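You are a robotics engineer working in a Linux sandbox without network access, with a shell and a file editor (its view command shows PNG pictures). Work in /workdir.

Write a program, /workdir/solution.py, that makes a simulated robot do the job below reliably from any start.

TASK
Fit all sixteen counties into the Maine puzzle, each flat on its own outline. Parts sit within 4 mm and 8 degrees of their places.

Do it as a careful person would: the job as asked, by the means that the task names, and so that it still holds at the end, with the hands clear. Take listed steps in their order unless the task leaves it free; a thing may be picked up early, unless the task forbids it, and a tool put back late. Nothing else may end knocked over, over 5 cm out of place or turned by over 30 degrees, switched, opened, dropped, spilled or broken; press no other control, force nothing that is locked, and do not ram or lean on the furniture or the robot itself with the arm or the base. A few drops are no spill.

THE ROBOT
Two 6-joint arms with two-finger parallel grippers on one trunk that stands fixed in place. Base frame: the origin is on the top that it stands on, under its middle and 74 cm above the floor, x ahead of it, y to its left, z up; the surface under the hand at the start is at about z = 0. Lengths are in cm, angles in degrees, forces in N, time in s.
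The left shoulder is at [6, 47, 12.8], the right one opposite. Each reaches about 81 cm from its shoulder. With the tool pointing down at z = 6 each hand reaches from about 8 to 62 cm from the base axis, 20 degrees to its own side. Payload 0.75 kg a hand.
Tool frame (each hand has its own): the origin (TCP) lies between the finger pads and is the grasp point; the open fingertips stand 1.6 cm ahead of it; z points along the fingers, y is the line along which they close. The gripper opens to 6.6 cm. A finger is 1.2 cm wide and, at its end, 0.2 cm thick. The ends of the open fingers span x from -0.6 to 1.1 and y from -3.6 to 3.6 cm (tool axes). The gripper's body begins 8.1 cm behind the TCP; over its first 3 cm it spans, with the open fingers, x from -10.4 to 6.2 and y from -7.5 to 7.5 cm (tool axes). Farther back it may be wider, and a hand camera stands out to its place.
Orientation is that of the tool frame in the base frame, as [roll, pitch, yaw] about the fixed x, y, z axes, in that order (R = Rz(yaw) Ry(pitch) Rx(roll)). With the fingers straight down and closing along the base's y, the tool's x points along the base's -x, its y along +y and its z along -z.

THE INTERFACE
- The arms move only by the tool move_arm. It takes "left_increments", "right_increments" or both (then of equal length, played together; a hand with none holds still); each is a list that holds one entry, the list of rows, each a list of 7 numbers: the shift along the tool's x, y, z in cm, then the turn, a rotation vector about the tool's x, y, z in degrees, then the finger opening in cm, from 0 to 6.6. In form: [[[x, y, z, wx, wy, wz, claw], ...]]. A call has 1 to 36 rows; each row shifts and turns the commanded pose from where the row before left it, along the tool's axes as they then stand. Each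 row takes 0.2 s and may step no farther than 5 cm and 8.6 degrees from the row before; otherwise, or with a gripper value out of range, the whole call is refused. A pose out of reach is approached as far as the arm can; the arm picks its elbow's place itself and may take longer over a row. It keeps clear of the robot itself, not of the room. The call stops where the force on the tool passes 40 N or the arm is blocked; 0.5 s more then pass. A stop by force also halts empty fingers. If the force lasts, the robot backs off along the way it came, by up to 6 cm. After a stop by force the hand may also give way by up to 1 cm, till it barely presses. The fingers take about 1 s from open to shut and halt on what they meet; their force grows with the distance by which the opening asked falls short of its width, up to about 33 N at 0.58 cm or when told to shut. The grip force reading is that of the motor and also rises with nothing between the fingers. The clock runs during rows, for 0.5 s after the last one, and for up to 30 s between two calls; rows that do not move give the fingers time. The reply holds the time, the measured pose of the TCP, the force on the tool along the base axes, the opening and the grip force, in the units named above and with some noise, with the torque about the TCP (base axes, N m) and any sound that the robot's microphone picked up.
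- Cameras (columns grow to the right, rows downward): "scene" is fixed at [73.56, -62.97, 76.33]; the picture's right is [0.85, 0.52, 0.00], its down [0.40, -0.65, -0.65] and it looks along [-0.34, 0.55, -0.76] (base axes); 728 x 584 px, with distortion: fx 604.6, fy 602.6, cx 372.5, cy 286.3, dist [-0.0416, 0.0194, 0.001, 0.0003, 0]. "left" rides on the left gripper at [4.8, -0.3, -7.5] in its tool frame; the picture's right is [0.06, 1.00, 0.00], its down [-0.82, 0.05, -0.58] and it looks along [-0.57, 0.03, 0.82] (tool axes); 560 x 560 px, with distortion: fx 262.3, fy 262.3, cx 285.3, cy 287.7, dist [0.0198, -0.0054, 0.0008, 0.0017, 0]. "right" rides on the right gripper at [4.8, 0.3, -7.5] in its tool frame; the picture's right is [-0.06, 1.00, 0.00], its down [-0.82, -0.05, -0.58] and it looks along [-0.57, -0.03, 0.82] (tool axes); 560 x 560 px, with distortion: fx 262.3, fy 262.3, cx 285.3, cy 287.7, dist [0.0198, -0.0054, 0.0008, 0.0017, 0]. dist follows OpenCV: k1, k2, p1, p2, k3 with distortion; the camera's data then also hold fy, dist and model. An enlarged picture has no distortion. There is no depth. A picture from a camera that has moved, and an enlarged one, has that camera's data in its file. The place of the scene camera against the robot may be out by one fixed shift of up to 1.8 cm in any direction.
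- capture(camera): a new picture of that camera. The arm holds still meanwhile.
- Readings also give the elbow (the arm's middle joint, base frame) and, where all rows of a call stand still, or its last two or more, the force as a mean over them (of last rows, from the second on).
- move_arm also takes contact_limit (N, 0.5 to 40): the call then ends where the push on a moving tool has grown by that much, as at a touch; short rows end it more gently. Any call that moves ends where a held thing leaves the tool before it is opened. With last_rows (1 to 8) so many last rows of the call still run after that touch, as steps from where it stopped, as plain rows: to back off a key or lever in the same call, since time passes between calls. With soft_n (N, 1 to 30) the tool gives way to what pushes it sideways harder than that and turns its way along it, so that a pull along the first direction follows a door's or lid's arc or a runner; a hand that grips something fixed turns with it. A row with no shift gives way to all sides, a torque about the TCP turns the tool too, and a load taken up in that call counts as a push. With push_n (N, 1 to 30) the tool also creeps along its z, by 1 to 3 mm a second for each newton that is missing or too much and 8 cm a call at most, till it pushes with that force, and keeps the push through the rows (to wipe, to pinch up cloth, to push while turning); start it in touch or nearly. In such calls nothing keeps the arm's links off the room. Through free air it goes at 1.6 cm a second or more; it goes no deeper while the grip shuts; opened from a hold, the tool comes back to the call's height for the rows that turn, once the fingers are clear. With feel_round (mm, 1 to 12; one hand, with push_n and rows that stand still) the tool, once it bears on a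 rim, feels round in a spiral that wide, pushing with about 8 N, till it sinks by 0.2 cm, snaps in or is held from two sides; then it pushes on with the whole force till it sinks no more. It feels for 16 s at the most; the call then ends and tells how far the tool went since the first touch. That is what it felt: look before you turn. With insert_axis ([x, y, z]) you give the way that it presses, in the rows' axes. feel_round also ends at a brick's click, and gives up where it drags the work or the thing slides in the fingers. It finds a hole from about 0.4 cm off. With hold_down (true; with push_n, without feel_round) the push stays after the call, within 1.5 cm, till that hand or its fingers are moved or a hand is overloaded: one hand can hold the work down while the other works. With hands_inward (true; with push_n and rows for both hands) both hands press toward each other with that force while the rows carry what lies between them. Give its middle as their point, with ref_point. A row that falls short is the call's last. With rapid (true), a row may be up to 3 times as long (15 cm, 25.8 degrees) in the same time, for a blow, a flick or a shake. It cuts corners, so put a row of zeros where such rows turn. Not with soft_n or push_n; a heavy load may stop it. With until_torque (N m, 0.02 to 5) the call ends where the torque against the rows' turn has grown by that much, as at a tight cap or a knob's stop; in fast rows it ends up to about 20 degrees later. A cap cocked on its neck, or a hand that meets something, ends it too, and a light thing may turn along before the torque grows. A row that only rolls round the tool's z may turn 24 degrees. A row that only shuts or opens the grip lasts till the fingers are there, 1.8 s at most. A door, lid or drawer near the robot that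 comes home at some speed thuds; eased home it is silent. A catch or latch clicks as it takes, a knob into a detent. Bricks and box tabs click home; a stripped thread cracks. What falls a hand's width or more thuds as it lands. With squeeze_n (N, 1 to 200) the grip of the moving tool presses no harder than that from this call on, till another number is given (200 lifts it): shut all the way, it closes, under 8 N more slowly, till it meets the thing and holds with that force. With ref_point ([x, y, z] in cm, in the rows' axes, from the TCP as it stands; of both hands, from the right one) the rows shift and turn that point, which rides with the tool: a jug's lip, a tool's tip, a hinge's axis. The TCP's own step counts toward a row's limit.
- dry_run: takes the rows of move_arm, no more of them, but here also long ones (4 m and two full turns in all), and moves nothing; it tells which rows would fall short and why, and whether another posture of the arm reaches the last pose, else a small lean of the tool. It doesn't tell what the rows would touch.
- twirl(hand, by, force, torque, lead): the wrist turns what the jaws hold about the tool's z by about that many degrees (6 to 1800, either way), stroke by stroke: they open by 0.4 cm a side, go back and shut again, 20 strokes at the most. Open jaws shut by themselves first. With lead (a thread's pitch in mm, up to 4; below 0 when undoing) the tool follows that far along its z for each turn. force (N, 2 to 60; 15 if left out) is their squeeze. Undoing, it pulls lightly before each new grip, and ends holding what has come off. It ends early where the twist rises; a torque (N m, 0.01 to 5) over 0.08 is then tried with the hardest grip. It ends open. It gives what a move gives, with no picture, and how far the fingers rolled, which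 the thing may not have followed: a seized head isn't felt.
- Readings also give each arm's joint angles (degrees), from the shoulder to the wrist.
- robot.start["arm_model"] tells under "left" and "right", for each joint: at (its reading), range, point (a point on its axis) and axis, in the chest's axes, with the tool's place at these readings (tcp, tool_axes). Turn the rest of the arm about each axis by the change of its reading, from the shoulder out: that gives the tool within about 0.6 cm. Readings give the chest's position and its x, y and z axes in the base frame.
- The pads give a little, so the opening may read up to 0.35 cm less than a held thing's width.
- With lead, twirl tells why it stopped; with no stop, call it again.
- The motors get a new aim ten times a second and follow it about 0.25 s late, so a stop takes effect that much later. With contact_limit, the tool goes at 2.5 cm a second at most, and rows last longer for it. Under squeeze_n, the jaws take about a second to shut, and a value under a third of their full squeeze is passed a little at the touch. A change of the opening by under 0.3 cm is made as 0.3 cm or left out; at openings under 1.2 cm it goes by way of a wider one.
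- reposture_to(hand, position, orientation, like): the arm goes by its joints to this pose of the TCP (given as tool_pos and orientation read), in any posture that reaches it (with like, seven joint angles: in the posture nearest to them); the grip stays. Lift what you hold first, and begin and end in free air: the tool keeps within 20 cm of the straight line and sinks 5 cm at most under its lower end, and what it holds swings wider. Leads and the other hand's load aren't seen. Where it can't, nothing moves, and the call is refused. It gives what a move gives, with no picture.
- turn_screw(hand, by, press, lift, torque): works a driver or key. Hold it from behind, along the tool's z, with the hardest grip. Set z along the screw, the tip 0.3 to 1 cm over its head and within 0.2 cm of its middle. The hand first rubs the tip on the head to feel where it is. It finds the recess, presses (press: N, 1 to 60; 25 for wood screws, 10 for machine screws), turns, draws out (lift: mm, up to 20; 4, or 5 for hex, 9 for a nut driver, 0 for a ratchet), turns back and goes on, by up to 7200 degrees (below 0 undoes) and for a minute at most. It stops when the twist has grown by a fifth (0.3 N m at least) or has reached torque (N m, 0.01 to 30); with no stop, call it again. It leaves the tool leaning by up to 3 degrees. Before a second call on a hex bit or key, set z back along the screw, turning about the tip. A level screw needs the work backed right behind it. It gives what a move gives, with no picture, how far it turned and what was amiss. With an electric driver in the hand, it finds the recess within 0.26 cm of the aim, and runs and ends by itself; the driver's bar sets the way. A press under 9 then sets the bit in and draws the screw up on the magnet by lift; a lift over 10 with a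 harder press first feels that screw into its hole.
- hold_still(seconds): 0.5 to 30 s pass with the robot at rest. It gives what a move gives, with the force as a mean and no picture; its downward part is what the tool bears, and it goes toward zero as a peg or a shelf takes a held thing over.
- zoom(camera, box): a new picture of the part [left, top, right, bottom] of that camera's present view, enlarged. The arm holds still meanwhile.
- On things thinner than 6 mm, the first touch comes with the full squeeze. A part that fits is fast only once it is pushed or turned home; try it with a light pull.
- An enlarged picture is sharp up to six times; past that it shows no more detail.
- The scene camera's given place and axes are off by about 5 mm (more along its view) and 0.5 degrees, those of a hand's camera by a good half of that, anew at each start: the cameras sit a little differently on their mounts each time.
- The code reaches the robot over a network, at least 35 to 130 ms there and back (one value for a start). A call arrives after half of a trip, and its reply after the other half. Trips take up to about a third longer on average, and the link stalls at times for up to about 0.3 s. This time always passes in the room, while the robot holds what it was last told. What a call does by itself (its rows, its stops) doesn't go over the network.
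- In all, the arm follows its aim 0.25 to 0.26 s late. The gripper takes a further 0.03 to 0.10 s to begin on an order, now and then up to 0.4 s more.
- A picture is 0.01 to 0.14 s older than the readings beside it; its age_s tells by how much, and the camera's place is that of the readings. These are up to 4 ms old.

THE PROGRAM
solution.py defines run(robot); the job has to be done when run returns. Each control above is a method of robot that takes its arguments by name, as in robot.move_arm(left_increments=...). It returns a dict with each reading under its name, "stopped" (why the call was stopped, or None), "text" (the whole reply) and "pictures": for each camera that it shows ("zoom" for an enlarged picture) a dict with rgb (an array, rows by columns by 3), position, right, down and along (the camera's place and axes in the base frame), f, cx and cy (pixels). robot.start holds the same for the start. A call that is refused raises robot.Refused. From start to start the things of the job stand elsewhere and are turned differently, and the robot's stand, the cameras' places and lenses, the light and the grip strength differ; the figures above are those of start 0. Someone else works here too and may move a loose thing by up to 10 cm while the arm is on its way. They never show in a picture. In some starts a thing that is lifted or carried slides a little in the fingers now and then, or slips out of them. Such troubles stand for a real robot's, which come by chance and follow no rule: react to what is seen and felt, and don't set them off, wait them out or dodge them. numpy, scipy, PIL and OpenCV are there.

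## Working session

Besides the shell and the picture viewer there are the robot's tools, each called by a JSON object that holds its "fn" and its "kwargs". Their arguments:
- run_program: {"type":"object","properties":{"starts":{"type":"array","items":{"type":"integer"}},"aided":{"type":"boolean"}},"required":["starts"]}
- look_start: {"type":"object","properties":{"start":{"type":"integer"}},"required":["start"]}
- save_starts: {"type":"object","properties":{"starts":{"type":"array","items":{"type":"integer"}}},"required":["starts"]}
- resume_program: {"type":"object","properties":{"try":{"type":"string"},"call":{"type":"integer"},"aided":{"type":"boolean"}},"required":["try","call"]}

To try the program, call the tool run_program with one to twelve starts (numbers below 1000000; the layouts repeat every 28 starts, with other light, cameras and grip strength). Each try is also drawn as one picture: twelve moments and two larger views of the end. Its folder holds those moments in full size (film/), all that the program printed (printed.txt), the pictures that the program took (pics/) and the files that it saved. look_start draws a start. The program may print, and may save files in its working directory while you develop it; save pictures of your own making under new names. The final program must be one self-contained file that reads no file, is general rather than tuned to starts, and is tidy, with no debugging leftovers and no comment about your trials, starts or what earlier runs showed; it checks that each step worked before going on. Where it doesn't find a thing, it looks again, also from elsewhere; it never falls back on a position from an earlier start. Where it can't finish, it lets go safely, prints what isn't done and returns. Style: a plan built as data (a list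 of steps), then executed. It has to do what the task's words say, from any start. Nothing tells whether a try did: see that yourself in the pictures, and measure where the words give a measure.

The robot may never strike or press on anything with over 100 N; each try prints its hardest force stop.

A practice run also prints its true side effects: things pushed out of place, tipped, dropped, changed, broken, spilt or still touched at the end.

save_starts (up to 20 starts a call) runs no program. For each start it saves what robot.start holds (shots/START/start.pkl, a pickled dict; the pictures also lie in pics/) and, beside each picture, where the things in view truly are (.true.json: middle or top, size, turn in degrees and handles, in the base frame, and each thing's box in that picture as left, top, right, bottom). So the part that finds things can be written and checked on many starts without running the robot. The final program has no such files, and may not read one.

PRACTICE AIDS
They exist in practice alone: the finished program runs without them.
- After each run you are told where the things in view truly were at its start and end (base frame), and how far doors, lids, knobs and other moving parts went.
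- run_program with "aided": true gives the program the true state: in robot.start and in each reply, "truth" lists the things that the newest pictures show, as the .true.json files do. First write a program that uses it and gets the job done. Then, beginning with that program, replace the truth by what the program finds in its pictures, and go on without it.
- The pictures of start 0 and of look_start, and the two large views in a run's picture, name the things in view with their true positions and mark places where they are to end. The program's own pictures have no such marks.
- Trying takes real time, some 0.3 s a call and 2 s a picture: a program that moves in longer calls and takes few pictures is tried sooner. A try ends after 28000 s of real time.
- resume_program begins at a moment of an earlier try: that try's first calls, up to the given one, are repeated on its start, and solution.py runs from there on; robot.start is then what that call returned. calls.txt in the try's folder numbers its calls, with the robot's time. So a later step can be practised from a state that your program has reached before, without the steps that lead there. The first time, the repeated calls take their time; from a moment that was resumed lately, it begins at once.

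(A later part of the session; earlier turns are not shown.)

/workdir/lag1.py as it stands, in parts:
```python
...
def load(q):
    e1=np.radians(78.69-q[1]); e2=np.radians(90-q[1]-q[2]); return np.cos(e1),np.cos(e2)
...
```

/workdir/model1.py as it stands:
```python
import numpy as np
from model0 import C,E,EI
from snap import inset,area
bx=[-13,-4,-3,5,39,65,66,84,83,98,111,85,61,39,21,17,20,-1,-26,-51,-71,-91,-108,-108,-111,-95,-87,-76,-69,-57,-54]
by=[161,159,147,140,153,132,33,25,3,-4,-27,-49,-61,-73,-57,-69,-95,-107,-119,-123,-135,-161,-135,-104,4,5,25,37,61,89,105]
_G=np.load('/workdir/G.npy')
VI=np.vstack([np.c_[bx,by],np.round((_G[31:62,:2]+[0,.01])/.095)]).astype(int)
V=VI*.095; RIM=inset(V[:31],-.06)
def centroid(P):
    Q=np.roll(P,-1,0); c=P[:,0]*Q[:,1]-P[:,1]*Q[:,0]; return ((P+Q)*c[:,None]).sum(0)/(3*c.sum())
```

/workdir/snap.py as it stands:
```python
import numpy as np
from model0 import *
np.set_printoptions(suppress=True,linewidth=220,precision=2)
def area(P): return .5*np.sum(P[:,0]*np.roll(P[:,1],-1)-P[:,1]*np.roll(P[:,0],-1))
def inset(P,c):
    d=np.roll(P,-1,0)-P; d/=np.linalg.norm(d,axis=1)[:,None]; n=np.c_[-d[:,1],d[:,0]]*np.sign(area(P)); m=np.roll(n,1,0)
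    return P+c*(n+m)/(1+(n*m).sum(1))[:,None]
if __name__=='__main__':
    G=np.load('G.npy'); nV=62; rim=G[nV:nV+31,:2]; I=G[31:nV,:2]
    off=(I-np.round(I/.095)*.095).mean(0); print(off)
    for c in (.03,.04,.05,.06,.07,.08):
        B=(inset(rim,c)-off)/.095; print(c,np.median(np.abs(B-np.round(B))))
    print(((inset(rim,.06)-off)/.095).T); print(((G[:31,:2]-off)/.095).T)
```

```bash
cd /workdir && cat ba.py && cat kin3.py && cat plot.py
```

```text
import pickle,cv2,numpy as np
from dev import *
from model0 import *
from scipy.ndimage import gaussian_filter1d
from scipy.optimize import least_squares
OUT=np.array([[-12.5,16.5],[-12.5,-16.5],[12.5,-16.5],[12.5,16.5]])
class View:
    def __init__(s,pic,Rw,pw):
        s.pic=pic; s.R=np.array([pic['right'],pic['down'],pic['along']])@Rw; s.c=Rw.T@(pic['position']-pw)
        u,_,v=np.linalg.svd(s.R); s.R=u@v; s.R0=s.R.copy(); s.c0=s.c.copy()
        s.img=pic['rgb'].astype(np.float32)
        g=s.img.max(2); s.dark=cv2.dilate(cv2.morphologyEx((g<60).astype(np.uint8),cv2.MORPH_OPEN,np.ones((13,13))),np.ones((7,7)))
    def proj(s,P,d=None):
        R,c=s.R,s.c
        if d is not None: R=R@Rot.from_rotvec(d[:3]).as_matrix().T; c=c+d[3:]
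        q=(P-c)@R.T; z=np.maximum(q[:,2:],.5); x=q[:,:2]/z; pic=s.pic
        if 'dist' in pic:
            k1,k2,p1,p2,k3=pic['dist']; r2=np.minimum((x**2).sum(1),3); a,b=x.T; g=1+k1*r2+k2*r2**2
            x=np.c_[a*g+2*p1*a*b+p2*(r2+2*a*a),b*g+p1*(r2+2*b*b)+2*p2*a*b]
        return x*[pic['f'],pic.get('fy',pic['f'])]+[pic['cx'],pic['cy']]
    def move(s,d): s.R=s.R@Rot.from_rotvec(d[:3]).as_matrix().T; s.c=s.c+d[3:]
def samples(VV,edges,step=.25,m=.15):
    A=[];
    for a,b in edges:
        L=np.linalg.norm(VV[a,:2]-VV[b,:2]); n=max(1,int(L/step))
        A+=[(a,b,t) for t in np.linspace(m/L,1-m/L,n)]
    A=np.array(A); return A[:,0].astype(int),A[:,1].astype(int),A[:,2:]
def measure(v,A,B,t,kind,L):
    P=A+(B-A)*t; T=(B-A)/np.linalg.norm(B-A,axis=1)[:,None]
    p=v.proj(P); d=v.proj(P+.01*T)-p; d/=np.linalg.norm(d,axis=1)[:,None]+1e-9; n=np.c_[d[:,1],-d[:,0]]
    H,W=v.img.shape[:2]
    ok=(p[:,0]>6)&(p[:,0]<W-7)&(p[:,1]>6)&(p[:,1]<H-7)
    s=np.arange(-L-6,L+6.1,.5)
    xy=(p[:,None]+s[None,:,None]*n[:,None]).astype(np.float32)
    pr=np.mean([cv2.remap(v.img,xy+(k*d[:,None]).astype(np.float32),None,cv2.INTER_LINEAR,borderMode=cv2.BORDER_REPLICATE) for k in (-1.5,0,1.5)],0)
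    dk=cv2.remap(v.dark,xy,None,cv2.INTER_NEAREST)>0
    if kind=='line':
        g=pr[...,:2].mean(2); sc=gaussian_filter1d(g,2.,axis=1,order=2)*4/(g.max(1,keepdims=True)+10)
        side=np.minimum(np.roll(pr[...,0]-pr[...,2],8,1),np.roll(pr[...,0]-pr[...,2],-8,1)); sc=sc*(side>8); thr=.012
    else:
        # blue lies toward +n
        bl=np.clip((pr[...,2]-pr[...,0]-5)/20,0,1)*np.clip((pr[...,2]-100)/50,0,1)
        if L>6: sc=gaussian_filter1d(bl,3,axis=1,order=1)*7; thr=.4
        else:
            sc=np.linalg.norm(gaussian_filter1d(pr,1.5,axis=1,order=1),axis=2)/100
            ref=pr[:,-5:].mean(1,keepdims=True); sim=np.exp(-(np.linalg.norm(np.roll(pr,-5,1)-ref,axis=2)/35)**2)
            j=np.argmax(sc*sim*np.roll(bl,-5,1)*(np.abs(s)<=L),1)
            sc=sc*(np.abs(np.arange(len(s))-j[:,None])<=3)*(bl[:,-3:].min(1,keepdims=True)>.5); thr=.04
    sc=sc*(np.abs(s)<=L+1)
    j=np.clip(sc.argmax(1),1,len(s)-2); i=np.arange(len(j)); a,b,c=sc[i,j-1],sc[i,j],sc[i,j+1]
    off=s[j]+.25*np.clip((a-c)/(a-2*b+c-1e-9),-1,1)
    ok&=(b>thr)&(np.abs(off)<L)&(a>0)&(c>0)
    if v.pic['rgb'].shape[1]==560: ok&=~dk[i,j]
    return ok,p+off[:,None]*n,n
RE=[(i,(i+1)%31) for i in range(31)]
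def geom(V,RIM,zf):
    return np.vstack([np.c_[V,np.full(len(V),zf)],np.c_[RIM,np.full(31,1.9)],np.c_[OUT,np.full(4,1.9)]])
G0=geom(V,RIM,1.3); nV=len(V)
SL=samples(G0,EI); SR=samples(G0,[(a+nV,b+nV) for a,b in RE]); SO=samples(G0,[(nV+31+i,nV+31+(i+1)%4) for i in range(4)],.5)
def meas(v,G,L):
    out=[]
    for S,kind in ((SR,'blue'),(SO,'blue'))+(((SL,'line'),) if L<=6 else ()):
        ok,q,n=measure(v,G[S[0]],G[S[1]],S[2],kind,L)
        out.append((S[0][ok],S[1][ok],S[2][ok],q[ok],n[ok]))
    return [np.concatenate(x) for x in zip(*out)]
def fit(v,G,Ls=(40,30,20,12,8,5,4,3)):
    for L in Ls:
        a,b,t,q,n=meas(v,G,L); P=G[a]+(G[b]-G[a])*t
        if len(a)<30: return 0,9
        for it in range(3):
            r=((v.proj(P)-q)*n).sum(1)
            J=np.stack([((v.proj(P,np.eye(6)[k]*1e-4)-q)*n).sum(1)-r for k in range(6)],1)/1e-4
            sg=max(.5,L/6); w=1/(1+(r/sg)**2)/sg**2
            Wp=np.diag([1/.05**2]*3+[1.]*3)*(10 if L>6 else 1); e=np.r_[Rot.from_matrix(v.R.T@v.R0).as_rotvec(),v.c-v.c0]
            v.move(-np.linalg.solve(J.T@(J*w[:,None])+Wp,J.T@(w*r)+Wp@e))
    return (np.abs(r)<1).sum(),np.median(np.abs(r))
def frame_pose(T):
    f=T['puzzle frame']; return Rz(f['yaw']),np.array(f['centre'][:2]+[0.])
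def draw(v,G):
    im=v.pic['rgb'][...,::-1].copy()
    for S in (SL,SR,SO):
        for u in v.proj(G[S[0]]+(G[S[1]]-G[S[0]])*S[2]):
            if np.abs(u).max()<2000: cv2.circle(im,(int(round(u[0])),int(round(u[1]))),1,(0,0,255),-1)
    return im
if __name__=='__main__':
    views=[]
    for run in ('006_start12','006_start4'):
        log,T=pickle.load(open(f'runs/{run}/log.pkl','rb'))
        for l in log:
            v=View(l['cap'],*frame_pose(T)); a=fit(v,G0)
            z=View(l['zoom'],*frame_pose(T)); z.R=v.R.copy(); z.c=v.c.copy(); b=fit(z,G0,(10,6,4,3))
            v.tag=z.tag=(run,l['h']); v.rep=z.rep=l['rep']; v.cmd=z.cmd=l['cmd']
            print(run,l['h'],a[0],round(a[1],2),b[0],round(b[1],2),np.round(Rot.from_matrix(z.R.T@z.R0).as_rotvec(degrees=True),1),np.round(z.c-z.c0,2),np.round(z.c-v.c,2))
            v.q=a; z.q=b; views+=[v,z]
    for v in views: v.img=None
    pickle.dump([v.__dict__ for v in views],open('views.pkl','wb'))
    cv2.imwrite('view/a.png',np.vstack([np.hstack([draw(v,G0) for v in views[k:k+6:2]]) for k in (0,100)]))
from dev import *
from scipy.optimize import least_squares
np.set_printoptions(suppress=True,linewidth=220,precision=2)
def rv(v): return Rot.from_rotvec(v,degrees=True).as_matrix()
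def feats(h,q):
    e1=np.radians(78.69-q[1]); e2=np.radians(90-q[1]-q[2]); p,R=fk(h,q); az=Rz(SIDE[h]*q[0])
    zr=(az.T@R[:,2])
    return np.cos(e1),np.cos(e2),zr[0],zr[1]
def pred(h,q,x,mp,mR,bl):
    c1,c2,c3,c4=feats(h,q)
    dq=x[:6].copy()
    dq[1]+=x[18]*c1+x[19]*c2+x[20]*c3; dq[2]+=x[21]*c2+x[22]*c3; dq[4]+=x[23]*c3
    dq+=x[24:30]*bl
    p,R=fk(h,q+dq)
    c=p+R@(mp+x[12:15]); Rc=R@rv(x[15:18])@mR
    S=shoulder(h); B=rv(x[9:12])
    return B@Rc,B@(c-S)+S+x[6:9]
for run in ('006_start12','006_start4'):
  for h in ('left','right'):
    D,cams,mp,mR=pickle.load(open(f'kin_{run}_{h}.pkl','rb'))
    for name,sg in (('rigid',[5]*6+[1]*3+[1]*3+[.5]*3+[1]*3+[1e-4]*12),('sag',[5]*6+[1]*3+[1]*3+[.5]*3+[1]*3+[2]*6+[1e-4]*6),('bl',[5]*6+[1]*3+[1]*3+[.5]*3+[1]*3+[2]*6+[1]*6)):
        def res(x,prior=True):
            r=[]
            for d,(Rc,c) in zip(D,cams):
                R,p=pred(h,d[0],x,mp,mR,np.sign(d[2]))
                r.append(np.r_[(p-c)/.02,Rot.from_matrix(R@Rc.T).as_rotvec(degrees=True)/.05])
            return np.r_[np.ravel(r),x/sg] if prior else np.array(r)*([.02]*3+[.05]*3)
        x=least_squares(res,np.zeros(30),x_scale=sg).x
        print(run,h,name,np.array2string(res(x,False).std(0),precision=3)); print('    dq',x[:6],'base',x[6:12],'mount',x[12:18],'sag',x[18:24],'bl',x[24:])
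import cv2,numpy as np
def panel(series,W=300,H=220,title='',xy=False):
    im=np.full((H,W,3),255,np.uint8); cols=[(200,0,0),(0,0,220),(0,140,0),(0,140,200),(150,0,150),(100,100,100)]
    X=[s[0] if xy else np.arange(len(s)) for s in series]; Y=[s[1] if xy else np.asarray(s) for s in series]
    x0,x1=min(map(np.min,X)),max(map(np.max,X)); y0,y1=min(map(np.min,Y)),max(map(np.max,Y))
    f=lambda x,y:(int(8+(x-x0)/(x1-x0+1e-9)*(W-16)),int(H-8-(y-y0)/(y1-y0+1e-9)*(H-30)))
    cv2.line(im,f(x0,0),f(x1,0),(200,200,200),1)
    for x,y,c in zip(X,Y,cols):
        p=[f(a,b) for a,b in zip(x,y)]
        cv2.polylines(im,[np.array(p)],False,c,1,cv2.LINE_AA)
        for q in p: cv2.circle(im,q,1,c,-1)
    cv2.putText(im,f'{title} y[{y0:.2f},{y1:.2f}]',(4,13),0,.42,(0,0,0),1,cv2.LINE_AA); cv2.rectangle(im,(0,0),(W-1,H-1),(0,0,0),1)
    return im
```

View /workdir/start0/pics/000_scene.png

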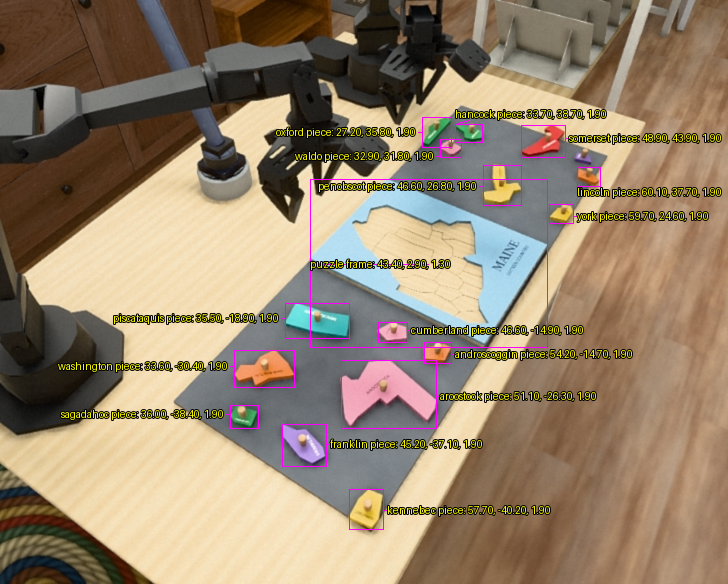

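```bash
cd /workdir && cat > t1.py <<'EOF'
import pickle,cv2,numpy as np
log,T=pickle.load(open('runs/005_start0/log.pkl','rb'))
print([(n,p['rgb'].shape,round(p['f'])) for n,p in log])
for k,v in list(T.items())[:4]: print(k,v)
ims=[cv2.resize(p['rgb'][...,::-1],(400,400) if p['rgb'].shape[0]==p['rgb'].shape[1] else (400,int(400*p['rgb'].shape[0]/p['rgb'].shape[1]))) for n,p in log if 'piece' in n]
ims+=[ims[0]*0]*(16-len(ims))
cv2.imwrite('view/a.png',np.vstack([np.hstack(ims[i:i+4]) for i in range(0,16,4)]))
EOF
python t1.py; cat shots/0/pics/000_scene.true.json | head -c 1200; ls shots/0/pics
```

```text
[('scene', (584, 728, 3), 605), ('frame', (581, 728, 3), 3121), ('frame', (581, 728, 3), 3111), ('frame', (581, 728, 3), 3123), ('frame', (581, 728, 3), 3111), ('frame', (581, 728, 3), 3118), ('frame', (581, 728, 3), 3111), ('frameall', (581, 728, 3), 1547), ('aroostook piece', (581, 728, 3), 3523), ('somerset piece', (581, 728, 3), 3436), ('piscataquis piece', (581, 728, 3), 3532), ('penobscot piece', (581, 728, 3), 3464), ('washington piece', (581, 728, 3), 3482), ('oxford piece', (581, 728, 3), 3456), ('franklin piece', (581, 728, 3), 3499), ('hancock piece', (581, 728, 3), 3485), ('kennebec piece', (581, 728, 3), 3485), ('waldo piece', (581, 728, 3), 3462), ('cumberland piece', (581, 728, 3), 3499), ('york piece', (581, 728, 3), 3464), ('androscoggin piece', (581, 728, 3), 3529), ('lincoln piece', (581, 728, 3), 3479), ('sagadahoc piece', (581, 728, 3), 3499)]
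puzzle frame {'name': 'puzzle frame', 'centre': [43.4, 2.9, 1.3], 'size': [25.0, 33.0, 1.3], 'yaw': 89.0, 'tilt': 0, 'foot_top_z': [0.6, 1.9]}
aroostook piece {'name': 'aroostook piece', 'centre': [51.1, -26.3, 1.9], 'size': [11.6, 13.4, 2.6], 'yaw': 75.0, 'tilt': 0, 'foot_top_z': [0.6, 3.2]}
somerset piece {'name': 'somerset piece', 'centre': [48.9, 43.9, 1.9], 'size': [6.9, 12.4, 2.6], 'yaw': 161.0, 'tilt': 0, 'foot_top_z': [0.6, 3.2]}
piscataquis piece {'name': 'piscataquis piece', 'centre': [35.5, -18.9, 1.9], 'size': [4.7, 10.0, 2.6], 'yaw': 103.0, 'tilt': 0, 'foot_top_z': [0.6, 3.2]}
{"time_s": 0.0, "things": [{"name": "puzzle frame", "centre": [43.4, 2.9, 1.3], "size": [25.0, 33.0, 1.3], "yaw": 89.0, "tilt": 0, "foot_top_z": [0.6, 1.9], "box": [310, 179, 547, 347]}, {"name": "aroostook piece", "centre": [51.1, -26.3, 1.9], "size": [11.6, 13.4, 2.6], "yaw": 75.0, "tilt": 0, "foot_top_z": [0.6, 3.2], "box": [341, 360, 436, 428]}, {"name": "somerset piece", "centre": [48.9, 43.9, 1.9], "size": [6.9, 12.4, 2.6], "yaw": 161.0, "tilt": 0, "foot_top_z": [0.6, 3.2], "box": [521, 125, 565, 157]}, {"name": "piscataquis piece", "centre": [35.5, -18.9, 1.9], "size": [4.7, 10.0, 2.6], "yaw": 103.0, "tilt": 0, "foot_top_z": [0.6, 3.2], "box": [285, 303, 349, 338]}, {"name": "penobscot piece", "centre": [46.6, 26.8, 1.9], "size": [7.2, 11.1, 2.6], "yaw": 26.0, "tilt": 0, "foot_top_z": [0.6, 3.2], "box": [483, 165, 521, 205]}, {"name": "washington piece", "centre": [33.6, -30.4, 1.9], "size": [6.2, 8.8, 2.6], "yaw": 124.0, "tilt": 0, "foot_top_z": [0.6, 3.2], "box": [234, 350, 294, 387]}, {"name": "oxford piece", "centre": [27.2, 35.8, 1.9], "size": [3.1, 10.7, 2.6], "yaw": 178.0, "tilt": 0, "foot_top_z": [0.6, 3.2], "box": [422, 117, 451, 147]}, {"name": "franklin piece", "c000_left.json
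000_left.png
000_left.true.json
000_right.json
000_right.png
000_right.true.json
000_scene.json
000_scene.png
000_scene.true.json
```

View /workdir/view/a.png

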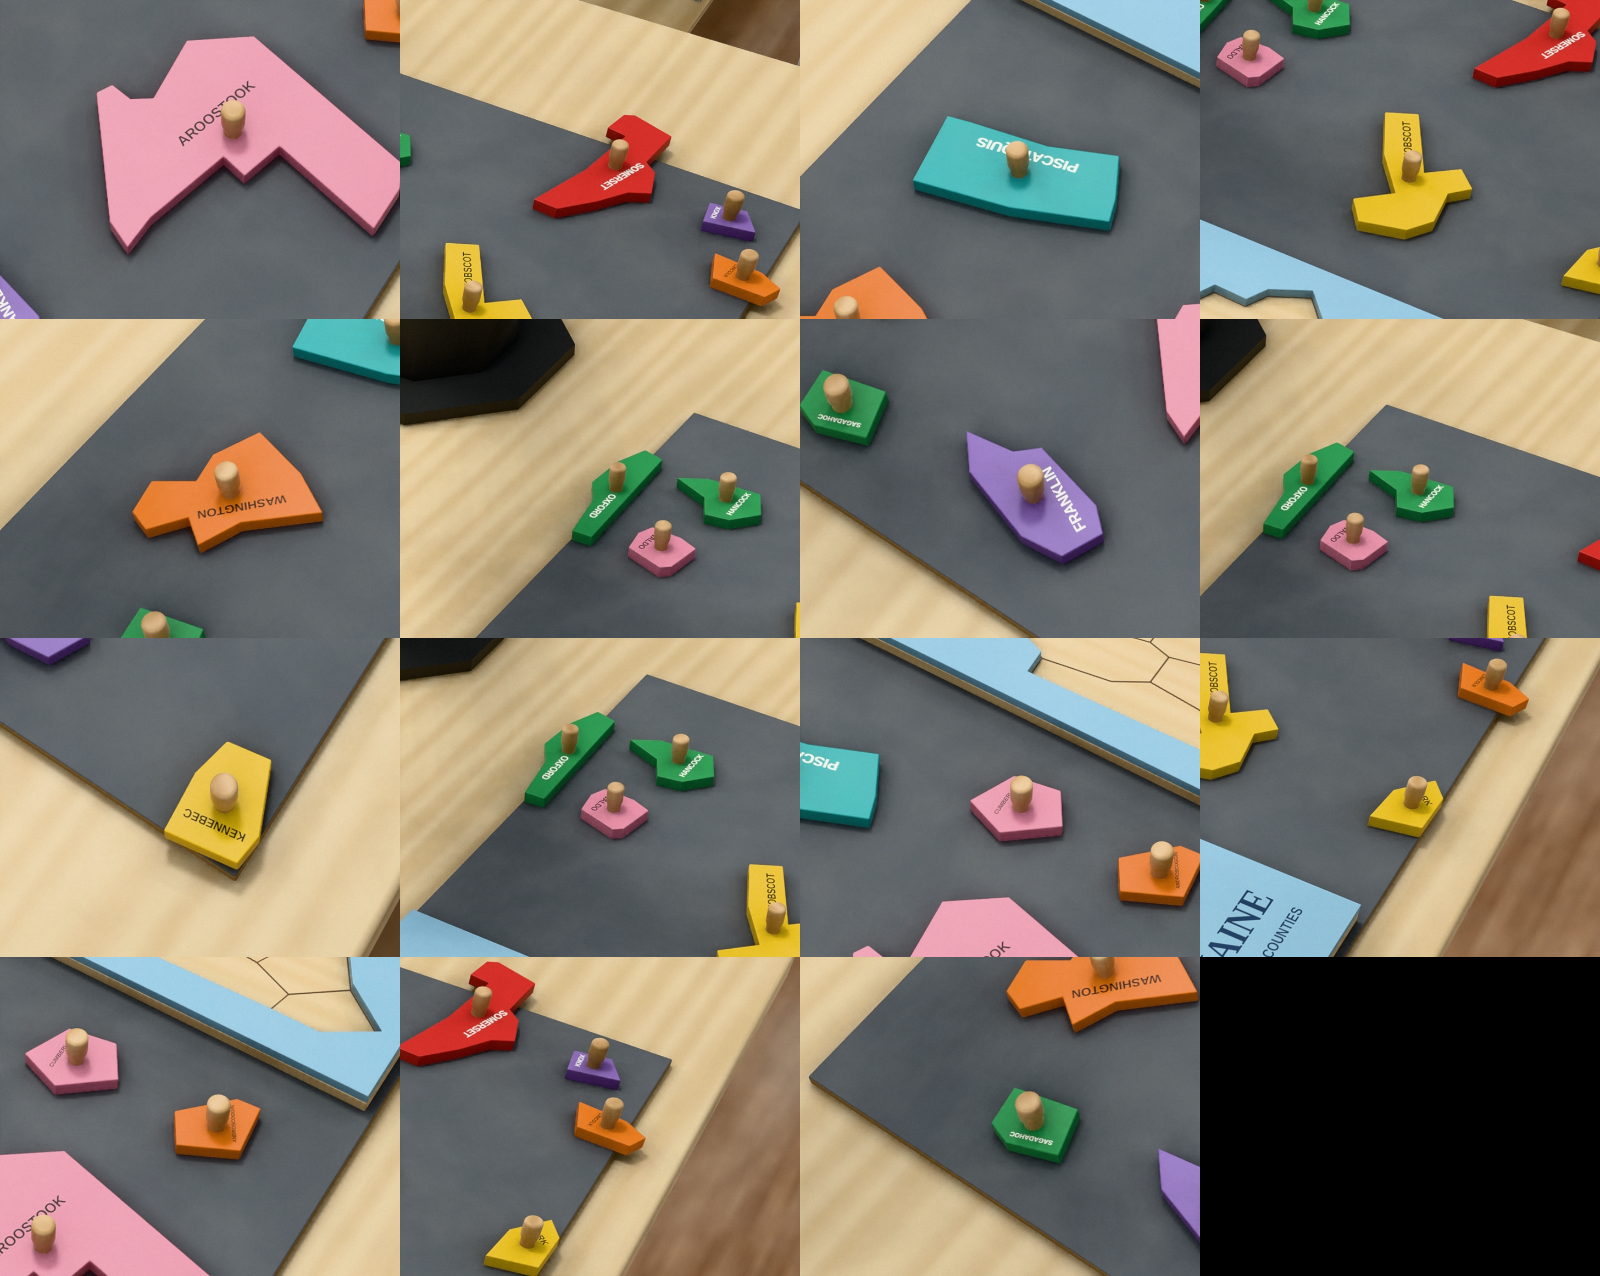

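```bash
cd /workdir && cat > t1.py <<'EOF'
import pickle,cv2,numpy as np,json
from model1 import *
from dev import *
np.set_printoptions(suppress=True,precision=5,linewidth=200)
log,T=pickle.load(open('runs/005_start0/log.pkl','rb'))
for n,p in log[:2]+log[8:10]: print(n,{k:v for k,v in p.items() if k!='rgb'})
log,T=pickle.load(open('runs/006_start4/log.pkl','rb'))
l=log[3]
for k in('cap','zoom'): print({a:b for a,b in l[k].items() if a!='rgb'})
print({k:v for k,v in l['rep'].items() if k.startswith(l['h'])})
print(VI[31:].T.tolist()); print(C)
EOF
python t1.py
```

```text
scene {'position': array([ 73.56, -62.97,  76.33]), 'right': array([0.8512, 0.5248, 0.    ]), 'down': array([ 0.3984, -0.6462, -0.6509]), 'along': array([-0.3416,  0.5541, -0.7591]), 'f': 604.6, 'cx': 372.5, 'cy': 286.3, 'fy': 602.6, 'dist': array([-0.0416,  0.0194,  0.001 ,  0.0003,  0.    ]), 'model': 'radial', 'age_s': 0.026}
frame {'position': array([ 73.56, -62.97,  76.33]), 'right': array([0.8512, 0.5248, 0.    ]), 'down': array([ 0.3984, -0.6462, -0.6509]), 'along': array([-0.3416,  0.5541, -0.7591]), 'f': 3120.6, 'cx': 490.7, 'cy': 473.9, 'age_s': 0.036}
aroostook piece {'position': array([ 73.56, -62.97,  76.33]), 'right': array([0.8512, 0.5248, 0.    ]), 'down': array([ 0.3984, -0.6462, -0.6509]), 'along': array([-0.3416,  0.5541, -0.7591]), 'f': 3522.8, 'cx': 360.9, 'cy': -366.8, 'age_s': 0.043}
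somerset piece {'position': array([ 73.56, -62.97,  76.33]), 'right': array([0.8512, 0.5248, 0.    ]), 'down': array([ 0.3984, -0.6462, -0.6509]), 'along': array([-0.3416,  0.5541, -0.7591]), 'f': 3436.0, 'cx': -606.6, 'cy': 1137.3, 'age_s': 0.043}
{'position': array([34.11, 10.34, 10.93]), 'right': array([ 0.7438,  0.6671, -0.0419]), 'down': array([ 0.3016, -0.279 ,  0.9117]), 'along': array([ 0.5965, -0.6907, -0.4087]), 'f': 262.3, 'cx': 285.3, 'cy': 287.7, 'fy': 262.3, 'dist': array([ 0.0198, -0.0054,  0.0008,  0.0017,  0.    ]), 'model': 'radial', 'age_s': 0.086}
{'position': array([34.11, 10.34, 10.93]), 'right': array([ 0.7438,  0.6671, -0.0419]), 'down': array([ 0.3016, -0.279 ,  0.9117]), 'along': array([ 0.5965, -0.6907, -0.4087]), 'f': 527.6, 'cx': 291.2, 'cy': 474.1, 'age_s': 0.092}
{'left_tool_pos': [39.25, 4.33, 6.91], 'left_orientation': [-179.2, 30.8, 129.3], 'left_wrist_force': [0.0, -0.8, 2.0], 'left_wrist_torque': [0.05, 0.01, 0.05], 'left_width': 6.59, 'left_grip_force': 0.0, 'left_joint angles': [52.1, 23.2, 0.0, 94.5, 0.1, 31.5, 1.0], 'left_elbow': [16.61, 33.29, 38.01], "left joints allow a turn about the tool's z of": [170.0, -170.0]}
[[-39, 7, 7, 30, 31, 55, 61, 45, 35, 17, -13, -16, 11, 5, -31, -39, -19, -53, -61, -73, -89, -78, -57, -49, -28, -21, -6, -81, -55, -91, 57], [93, 93, 79, 79, 19, 25, 5, -1, -29, -39, -33, -11, -3, 35, -13, 39, -39, -39, -1, 4, -35, -53, -53, -85, -85, -67, -71, -85, -97, -109, -21]]
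{'aroostook': [30, 0, 1, 2, 3, 4, 5, 6, 36, 35, 34, 33, 32, 31, 29], 'piscataquis': [31, 32, 33, 44, 43, 42, 45, 46], 'somerset': [29, 31, 46, 45, 42, 41, 47, 48, 49, 50, 26, 27, 28], 'penobscot': [33, 34, 35, 36, 37, 38, 39, 40, 41, 42, 43, 44], 'washington': [36, 6, 7, 8, 9, 10, 11, 12, 61, 38, 37], 'hancock': [38, 61, 12, 13, 14, 40, 39], 'waldo': [41, 40, 14, 15, 57, 56, 47], 'knox': [57, 15, 16, 17], 'lincoln': [56, 57, 17, 18, 55], 'sagadahoc': [54, 55, 18, 19, 59], 'kennebec': [48, 47, 56, 55, 54, 53], 'androscoggin': [52, 53, 54, 59, 58], 'cumberland': [58, 59, 19, 20, 60], 'york': [23, 60, 20, 21, 22], 'oxford': [24, 25, 51, 52, 58, 60, 23], 'franklin': [25, 26, 50, 49, 48, 53, 52, 51]}
```

```bash
cd /workdir && cat > t2.py <<'EOF'
import pickle,cv2,numpy as np,json
from model1 import *
from dev import *
COL=dict(aroostook='pink',waldo='pink',cumberland='pink',somerset='red',piscataquis='teal',penobscot='yellow',kennebec='yellow',york='yellow',washington='orange',androscoggin='orange',lincoln='orange',oxford='green',hancock='green',sagadahoc='green',franklin='purple',knox='purple')
ims=[]
for s in range(28):
    st=pickle.load(open(f'shots/{s}/start.pkl','rb'))
    im=st['pictures']['scene']['rgb']
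    ims.append(cv2.resize(im[...,::-1],(273,219),interpolation=cv2.INTER_AREA))
cv2.imwrite('view/a.png',np.vstack([np.hstack(ims[i:i+7]) for i in range(0,28,7)]))
EOF
python t2.py
```

```text
(no output)
```

View /workdir/view/a.png

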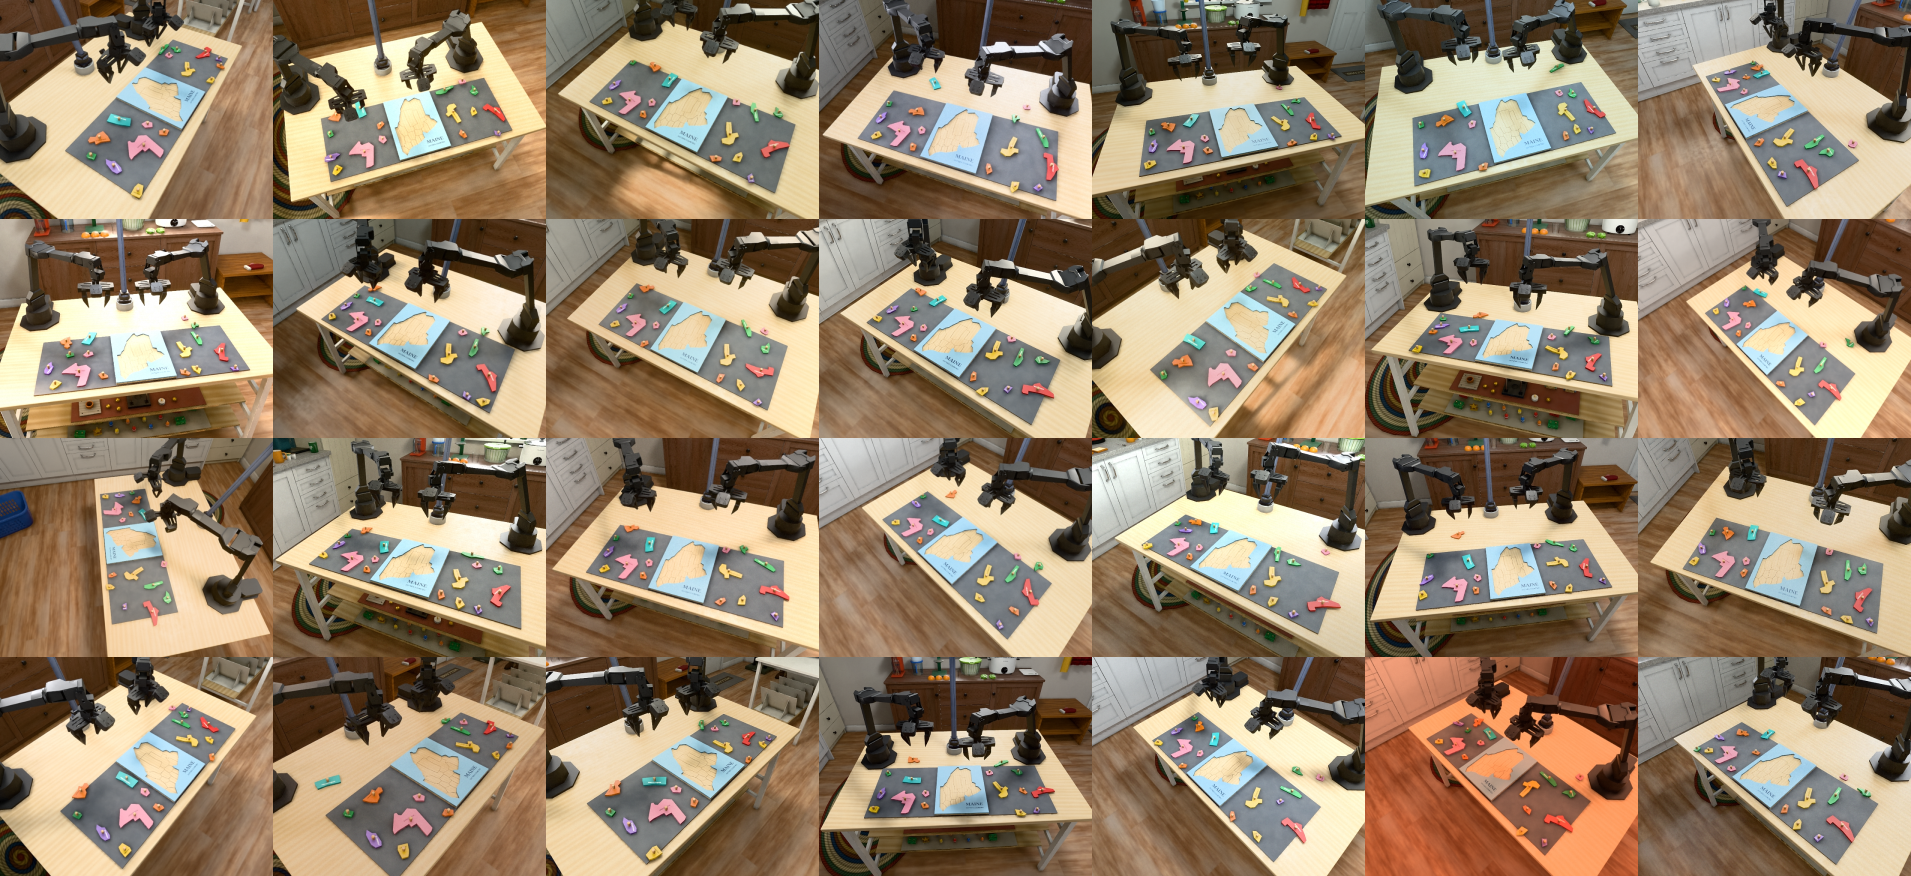

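{"fn": "save_starts", "kwargs": {"starts": [28,29,30,31,32,33,34,35,36,37,38,39,40,41,42,43,44,45,46,47]}}

```text
shots/28: start.pkl, pics/000_scene.true.json, pics/000_right.true.json, pics/000_left.true.json
shots/29: start.pkl, pics/000_scene.true.json, pics/000_right.true.json, pics/000_left.true.json
shots/30: start.pkl, pics/000_scene.true.json, pics/000_right.true.json, pics/000_left.true.json
shots/31: start.pkl, pics/000_scene.true.json, pics/000_right.true.json, pics/000_left.true.json
shots/32: start.pkl, pics/000_scene.true.json, pics/000_right.true.json, pics/000_left.true.json
shots/33: start.pkl, pics/000_scene.true.json, pics/000_right.true.json, pics/000_left.true.json
shots/34: start.pkl, pics/000_scene.true.json, pics/000_right.true.json, pics/000_left.true.json
shots/35: start.pkl, pics/000_scene.true.json, pics/000_right.true.json, pics/000_left.true.json
shots/36: start.pkl, pics/000_scene.true.json, pics/000_right.true.json, pics/000_left.true.json
shots/37: start.pkl, pics/000_scene.true.json, pics/000_right.true.json, pics/000_left.true.json
shots/38: start.pkl, pics/000_scene.true.json, pics/000_right.true.json, pics/000_left.true.json
shots/39: start.pkl, pics/000_scene.true.json, pics/000_right.true.json, pics/000_left.true.json
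shots/40: start.pkl, pics/000_scene.true.json, pics/000_right.true.json, pics/000_left.true.json
shots/41: start.pkl, pics/000_scene.true.json, pics/000_right.true.json, pics/000_left.true.json
shots/42: start.pkl, pics/000_scene.true.json, pics/000_right.true.json, pics/000_left.true.json
shots/43: start.pkl, pics/000_scene.true.json, pics/000_right.true.json, pics/000_left.true.json
shots/44: start.pkl, pics/000_scene.true.json, pics/000_right.true.json, pics/000_left.true.json
shots/45: start.pkl, pics/000_scene.true.json, pics/000_right.true.json, pics/000_left.true.json
shots/46: start.pkl, pics/000_scene.true.json, pics/000_right.true.json, pics/000_left.true.json
shots/47: start.pkl, pics/000_scene.true.json, pics/000_right.true.json, pics/000_left.true.json
```

{"fn": "save_starts", "kwargs": {"starts": [48,49,50,51,52,53,54,55,56,57,58,59,60,61,62,63,64,65,66,67]}}

```text
shots/48: start.pkl, pics/000_scene.true.json, pics/000_right.true.json, pics/000_left.true.json
shots/49: start.pkl, pics/000_scene.true.json, pics/000_right.true.json, pics/000_left.true.json
shots/50: start.pkl, pics/000_scene.true.json, pics/000_right.true.json, pics/000_left.true.json
shots/51: start.pkl, pics/000_scene.true.json, pics/000_right.true.json, pics/000_left.true.json
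shots/52: start.pkl, pics/000_scene.true.json, pics/000_right.true.json, pics/000_left.true.json
shots/53: start.pkl, pics/000_scene.true.json, pics/000_right.true.json, pics/000_left.true.json
shots/54: start.pkl, pics/000_scene.true.json, pics/000_right.true.json, pics/000_left.true.json
shots/55: start.pkl, pics/000_scene.true.json, pics/000_right.true.json, pics/000_left.true.json
shots/56: start.pkl, pics/000_scene.true.json, pics/000_right.true.json, pics/000_left.true.json
shots/57: start.pkl, pics/000_scene.true.json, pics/000_right.true.json, pics/000_left.true.json
shots/58: start.pkl, pics/000_scene.true.json, pics/000_right.true.json, pics/000_left.true.json
shots/59: start.pkl, pics/000_scene.true.json, pics/000_right.true.json, pics/000_left.true.json
shots/60: start.pkl, pics/000_scene.true.json, pics/000_right.true.json, pics/000_left.true.json
shots/61: start.pkl, pics/000_scene.true.json, pics/000_right.true.json, pics/000_left.true.json
shots/62: start.pkl, pics/000_scene.true.json, pics/000_right.true.json, pics/000_left.true.json
shots/63: start.pkl, pics/000_scene.true.json, pics/000_right.true.json, pics/000_left.true.json
shots/64: start.pkl, pics/000_scene.true.json, pics/000_right.true.json, pics/000_left.true.json
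shots/65: start.pkl, pics/000_scene.true.json, pics/000_right.true.json, pics/000_left.true.json
shots/66: start.pkl, pics/000_scene.true.json, pics/000_right.true.json, pics/000_left.true.json
shots/67: start.pkl, pics/000_scene.true.json, pics/000_right.true.json, pics/000_left.true.json
```

{"fn": "save_starts", "kwargs": {"starts": [68,69,70,71,72,73,74,75,76,77,78,79,80,81,82,83,84,85,86,87]}}

```text
shots/68: start.pkl, pics/000_scene.true.json, pics/000_right.true.json, pics/000_left.true.json
shots/69: start.pkl, pics/000_scene.true.json, pics/000_right.true.json, pics/000_left.true.json
shots/70: start.pkl, pics/000_scene.true.json, pics/000_right.true.json, pics/000_left.true.json
shots/71: start.pkl, pics/000_scene.true.json, pics/000_right.true.json, pics/000_left.true.json
shots/72: start.pkl, pics/000_scene.true.json, pics/000_right.true.json, pics/000_left.true.json
shots/73: start.pkl, pics/000_scene.true.json, pics/000_right.true.json, pics/000_left.true.json
shots/74: start.pkl, pics/000_scene.true.json, pics/000_right.true.json, pics/000_left.true.json
shots/75: start.pkl, pics/000_scene.true.json, pics/000_right.true.json, pics/000_left.true.json
shots/76: start.pkl, pics/000_scene.true.json, pics/000_right.true.json, pics/000_left.true.json
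shots/77: start.pkl, pics/000_scene.true.json, pics/000_right.true.json, pics/000_left.true.json
shots/78: start.pkl, pics/000_scene.true.json, pics/000_right.true.json, pics/000_left.true.json
shots/79: start.pkl, pics/000_scene.true.json, pics/000_right.true.json, pics/000_left.true.json
shots/80: start.pkl, pics/000_scene.true.json, pics/000_right.true.json, pics/000_left.true.json
shots/81: start.pkl, pics/000_scene.true.json, pics/000_right.true.json, pics/000_left.true.json
shots/82: start.pkl, pics/000_scene.true.json, pics/000_right.true.json, pics/000_left.true.json
shots/83: start.pkl, pics/000_scene.true.json, pics/000_right.true.json, pics/000_left.true.json
shots/84: start.pkl, pics/000_scene.true.json, pics/000_right.true.json, pics/000_left.true.json
shots/85: start.pkl, pics/000_scene.true.json, pics/000_right.true.json, pics/000_left.true.json
shots/86: start.pkl, pics/000_scene.true.json, pics/000_right.true.json, pics/000_left.true.json
shots/87: start.pkl, pics/000_scene.true.json, pics/000_right.true.json, pics/000_left.true.json
```

{"fn": "save_starts", "kwargs": {"starts": [88,89,90,91,92,93,94,95,96,97,98,99,100,101,102,103,104,105,106,107]}}

```text
shots/88: start.pkl, pics/000_scene.true.json, pics/000_right.true.json, pics/000_left.true.json
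shots/89: start.pkl, pics/000_scene.true.json, pics/000_right.true.json, pics/000_left.true.json
shots/90: start.pkl, pics/000_scene.true.json, pics/000_right.true.json, pics/000_left.true.json
shots/91: start.pkl, pics/000_scene.true.json, pics/000_right.true.json, pics/000_left.true.json
shots/92: start.pkl, pics/000_scene.true.json, pics/000_right.true.json, pics/000_left.true.json
shots/93: start.pkl, pics/000_scene.true.json, pics/000_right.true.json, pics/000_left.true.json
shots/94: start.pkl, pics/000_scene.true.json, pics/000_right.true.json, pics/000_left.true.json
shots/95: start.pkl, pics/000_scene.true.json, pics/000_right.true.json, pics/000_left.true.json
shots/96: start.pkl, pics/000_scene.true.json, pics/000_right.true.json, pics/000_left.true.json
shots/97: start.pkl, pics/000_scene.true.json, pics/000_right.true.json, pics/000_left.true.json
shots/98: start.pkl, pics/000_scene.true.json, pics/000_right.true.json, pics/000_left.true.json
shots/99: start.pkl, pics/000_scene.true.json, pics/000_right.true.json, pics/000_left.true.json
shots/100: start.pkl, pics/000_scene.true.json, pics/000_right.true.json, pics/000_left.true.json
shots/101: start.pkl, pics/000_scene.true.json, pics/000_right.true.json, pics/000_left.true.json
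shots/102: start.pkl, pics/000_scene.true.json, pics/000_right.true.json, pics/000_left.true.json
shots/103: start.pkl, pics/000_scene.true.json, pics/000_right.true.json, pics/000_left.true.json
shots/104: start.pkl, pics/000_scene.true.json, pics/000_right.true.json, pics/000_left.true.json
shots/105: start.pkl, pics/000_scene.true.json, pics/000_right.true.json, pics/000_left.true.json
shots/106: start.pkl, pics/000_scene.true.json, pics/000_right.true.json, pics/000_left.true.json
shots/107: start.pkl, pics/000_scene.true.json, pics/000_right.true.json, pics/000_left.true.json
```

{"fn": "save_starts", "kwargs": {"starts": [108,109,110,111,112,113,114,115,116,117,118,119,120,121,122,123,124,125,126,127]}}

```text
shots/108: start.pkl, pics/000_scene.true.json, pics/000_right.true.json, pics/000_left.true.json
shots/109: start.pkl, pics/000_scene.true.json, pics/000_right.true.json, pics/000_left.true.json
shots/110: start.pkl, pics/000_scene.true.json, pics/000_right.true.json, pics/000_left.true.json
shots/111: start.pkl, pics/000_scene.true.json, pics/000_right.true.json, pics/000_left.true.json
shots/112: start.pkl, pics/000_scene.true.json, pics/000_right.true.json, pics/000_left.true.json
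shots/113: start.pkl, pics/000_scene.true.json, pics/000_right.true.json, pics/000_left.true.json
shots/114: start.pkl, pics/000_scene.true.json, pics/000_right.true.json, pics/000_left.true.json
shots/115: start.pkl, pics/000_scene.true.json, pics/000_right.true.json, pics/000_left.true.json
shots/116: start.pkl, pics/000_scene.true.json, pics/000_right.true.json, pics/000_left.true.json
shots/117: start.pkl, pics/000_scene.true.json, pics/000_right.true.json, pics/000_left.true.json
shots/118: start.pkl, pics/000_scene.true.json, pics/000_right.true.json, pics/000_left.true.json
shots/119: start.pkl, pics/000_scene.true.json, pics/000_right.true.json, pics/000_left.true.json
shots/120: start.pkl, pics/000_scene.true.json, pics/000_right.true.json, pics/000_left.true.json
shots/121: start.pkl, pics/000_scene.true.json, pics/000_right.true.json, pics/000_left.true.json
shots/122: start.pkl, pics/000_scene.true.json, pics/000_right.true.json, pics/000_left.true.json
shots/123: start.pkl, pics/000_scene.true.json, pics/000_right.true.json, pics/000_left.true.json
shots/124: start.pkl, pics/000_scene.true.json, pics/000_right.true.json, pics/000_left.true.json
shots/125: start.pkl, pics/000_scene.true.json, pics/000_right.true.json, pics/000_left.true.json
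shots/126: start.pkl, pics/000_scene.true.json, pics/000_right.true.json, pics/000_left.true.json
shots/127: start.pkl, pics/000_scene.true.json, pics/000_right.true.json, pics/000_left.true.json
```

```bash
cd /workdir && cat > t2.py <<'EOF'
import pickle,cv2,numpy as np,json
ims=[]
for s in range(28,128):
    st=pickle.load(open(f'shots/{s}/start.pkl','rb'))
    im=st['pictures']['scene']['rgb']
    im=cv2.resize(im[...,::-1],(180,144),interpolation=cv2.INTER_AREA); cv2.putText(im,str(s),(2,12),0,.45,(0,255,255),1); ims.append(im)
cv2.imwrite('view/a.png',np.vstack([np.hstack(ims[i:i+10]) for i in range(0,100,10)]))
EOF
python t2.py
```

```text
(no output)
```

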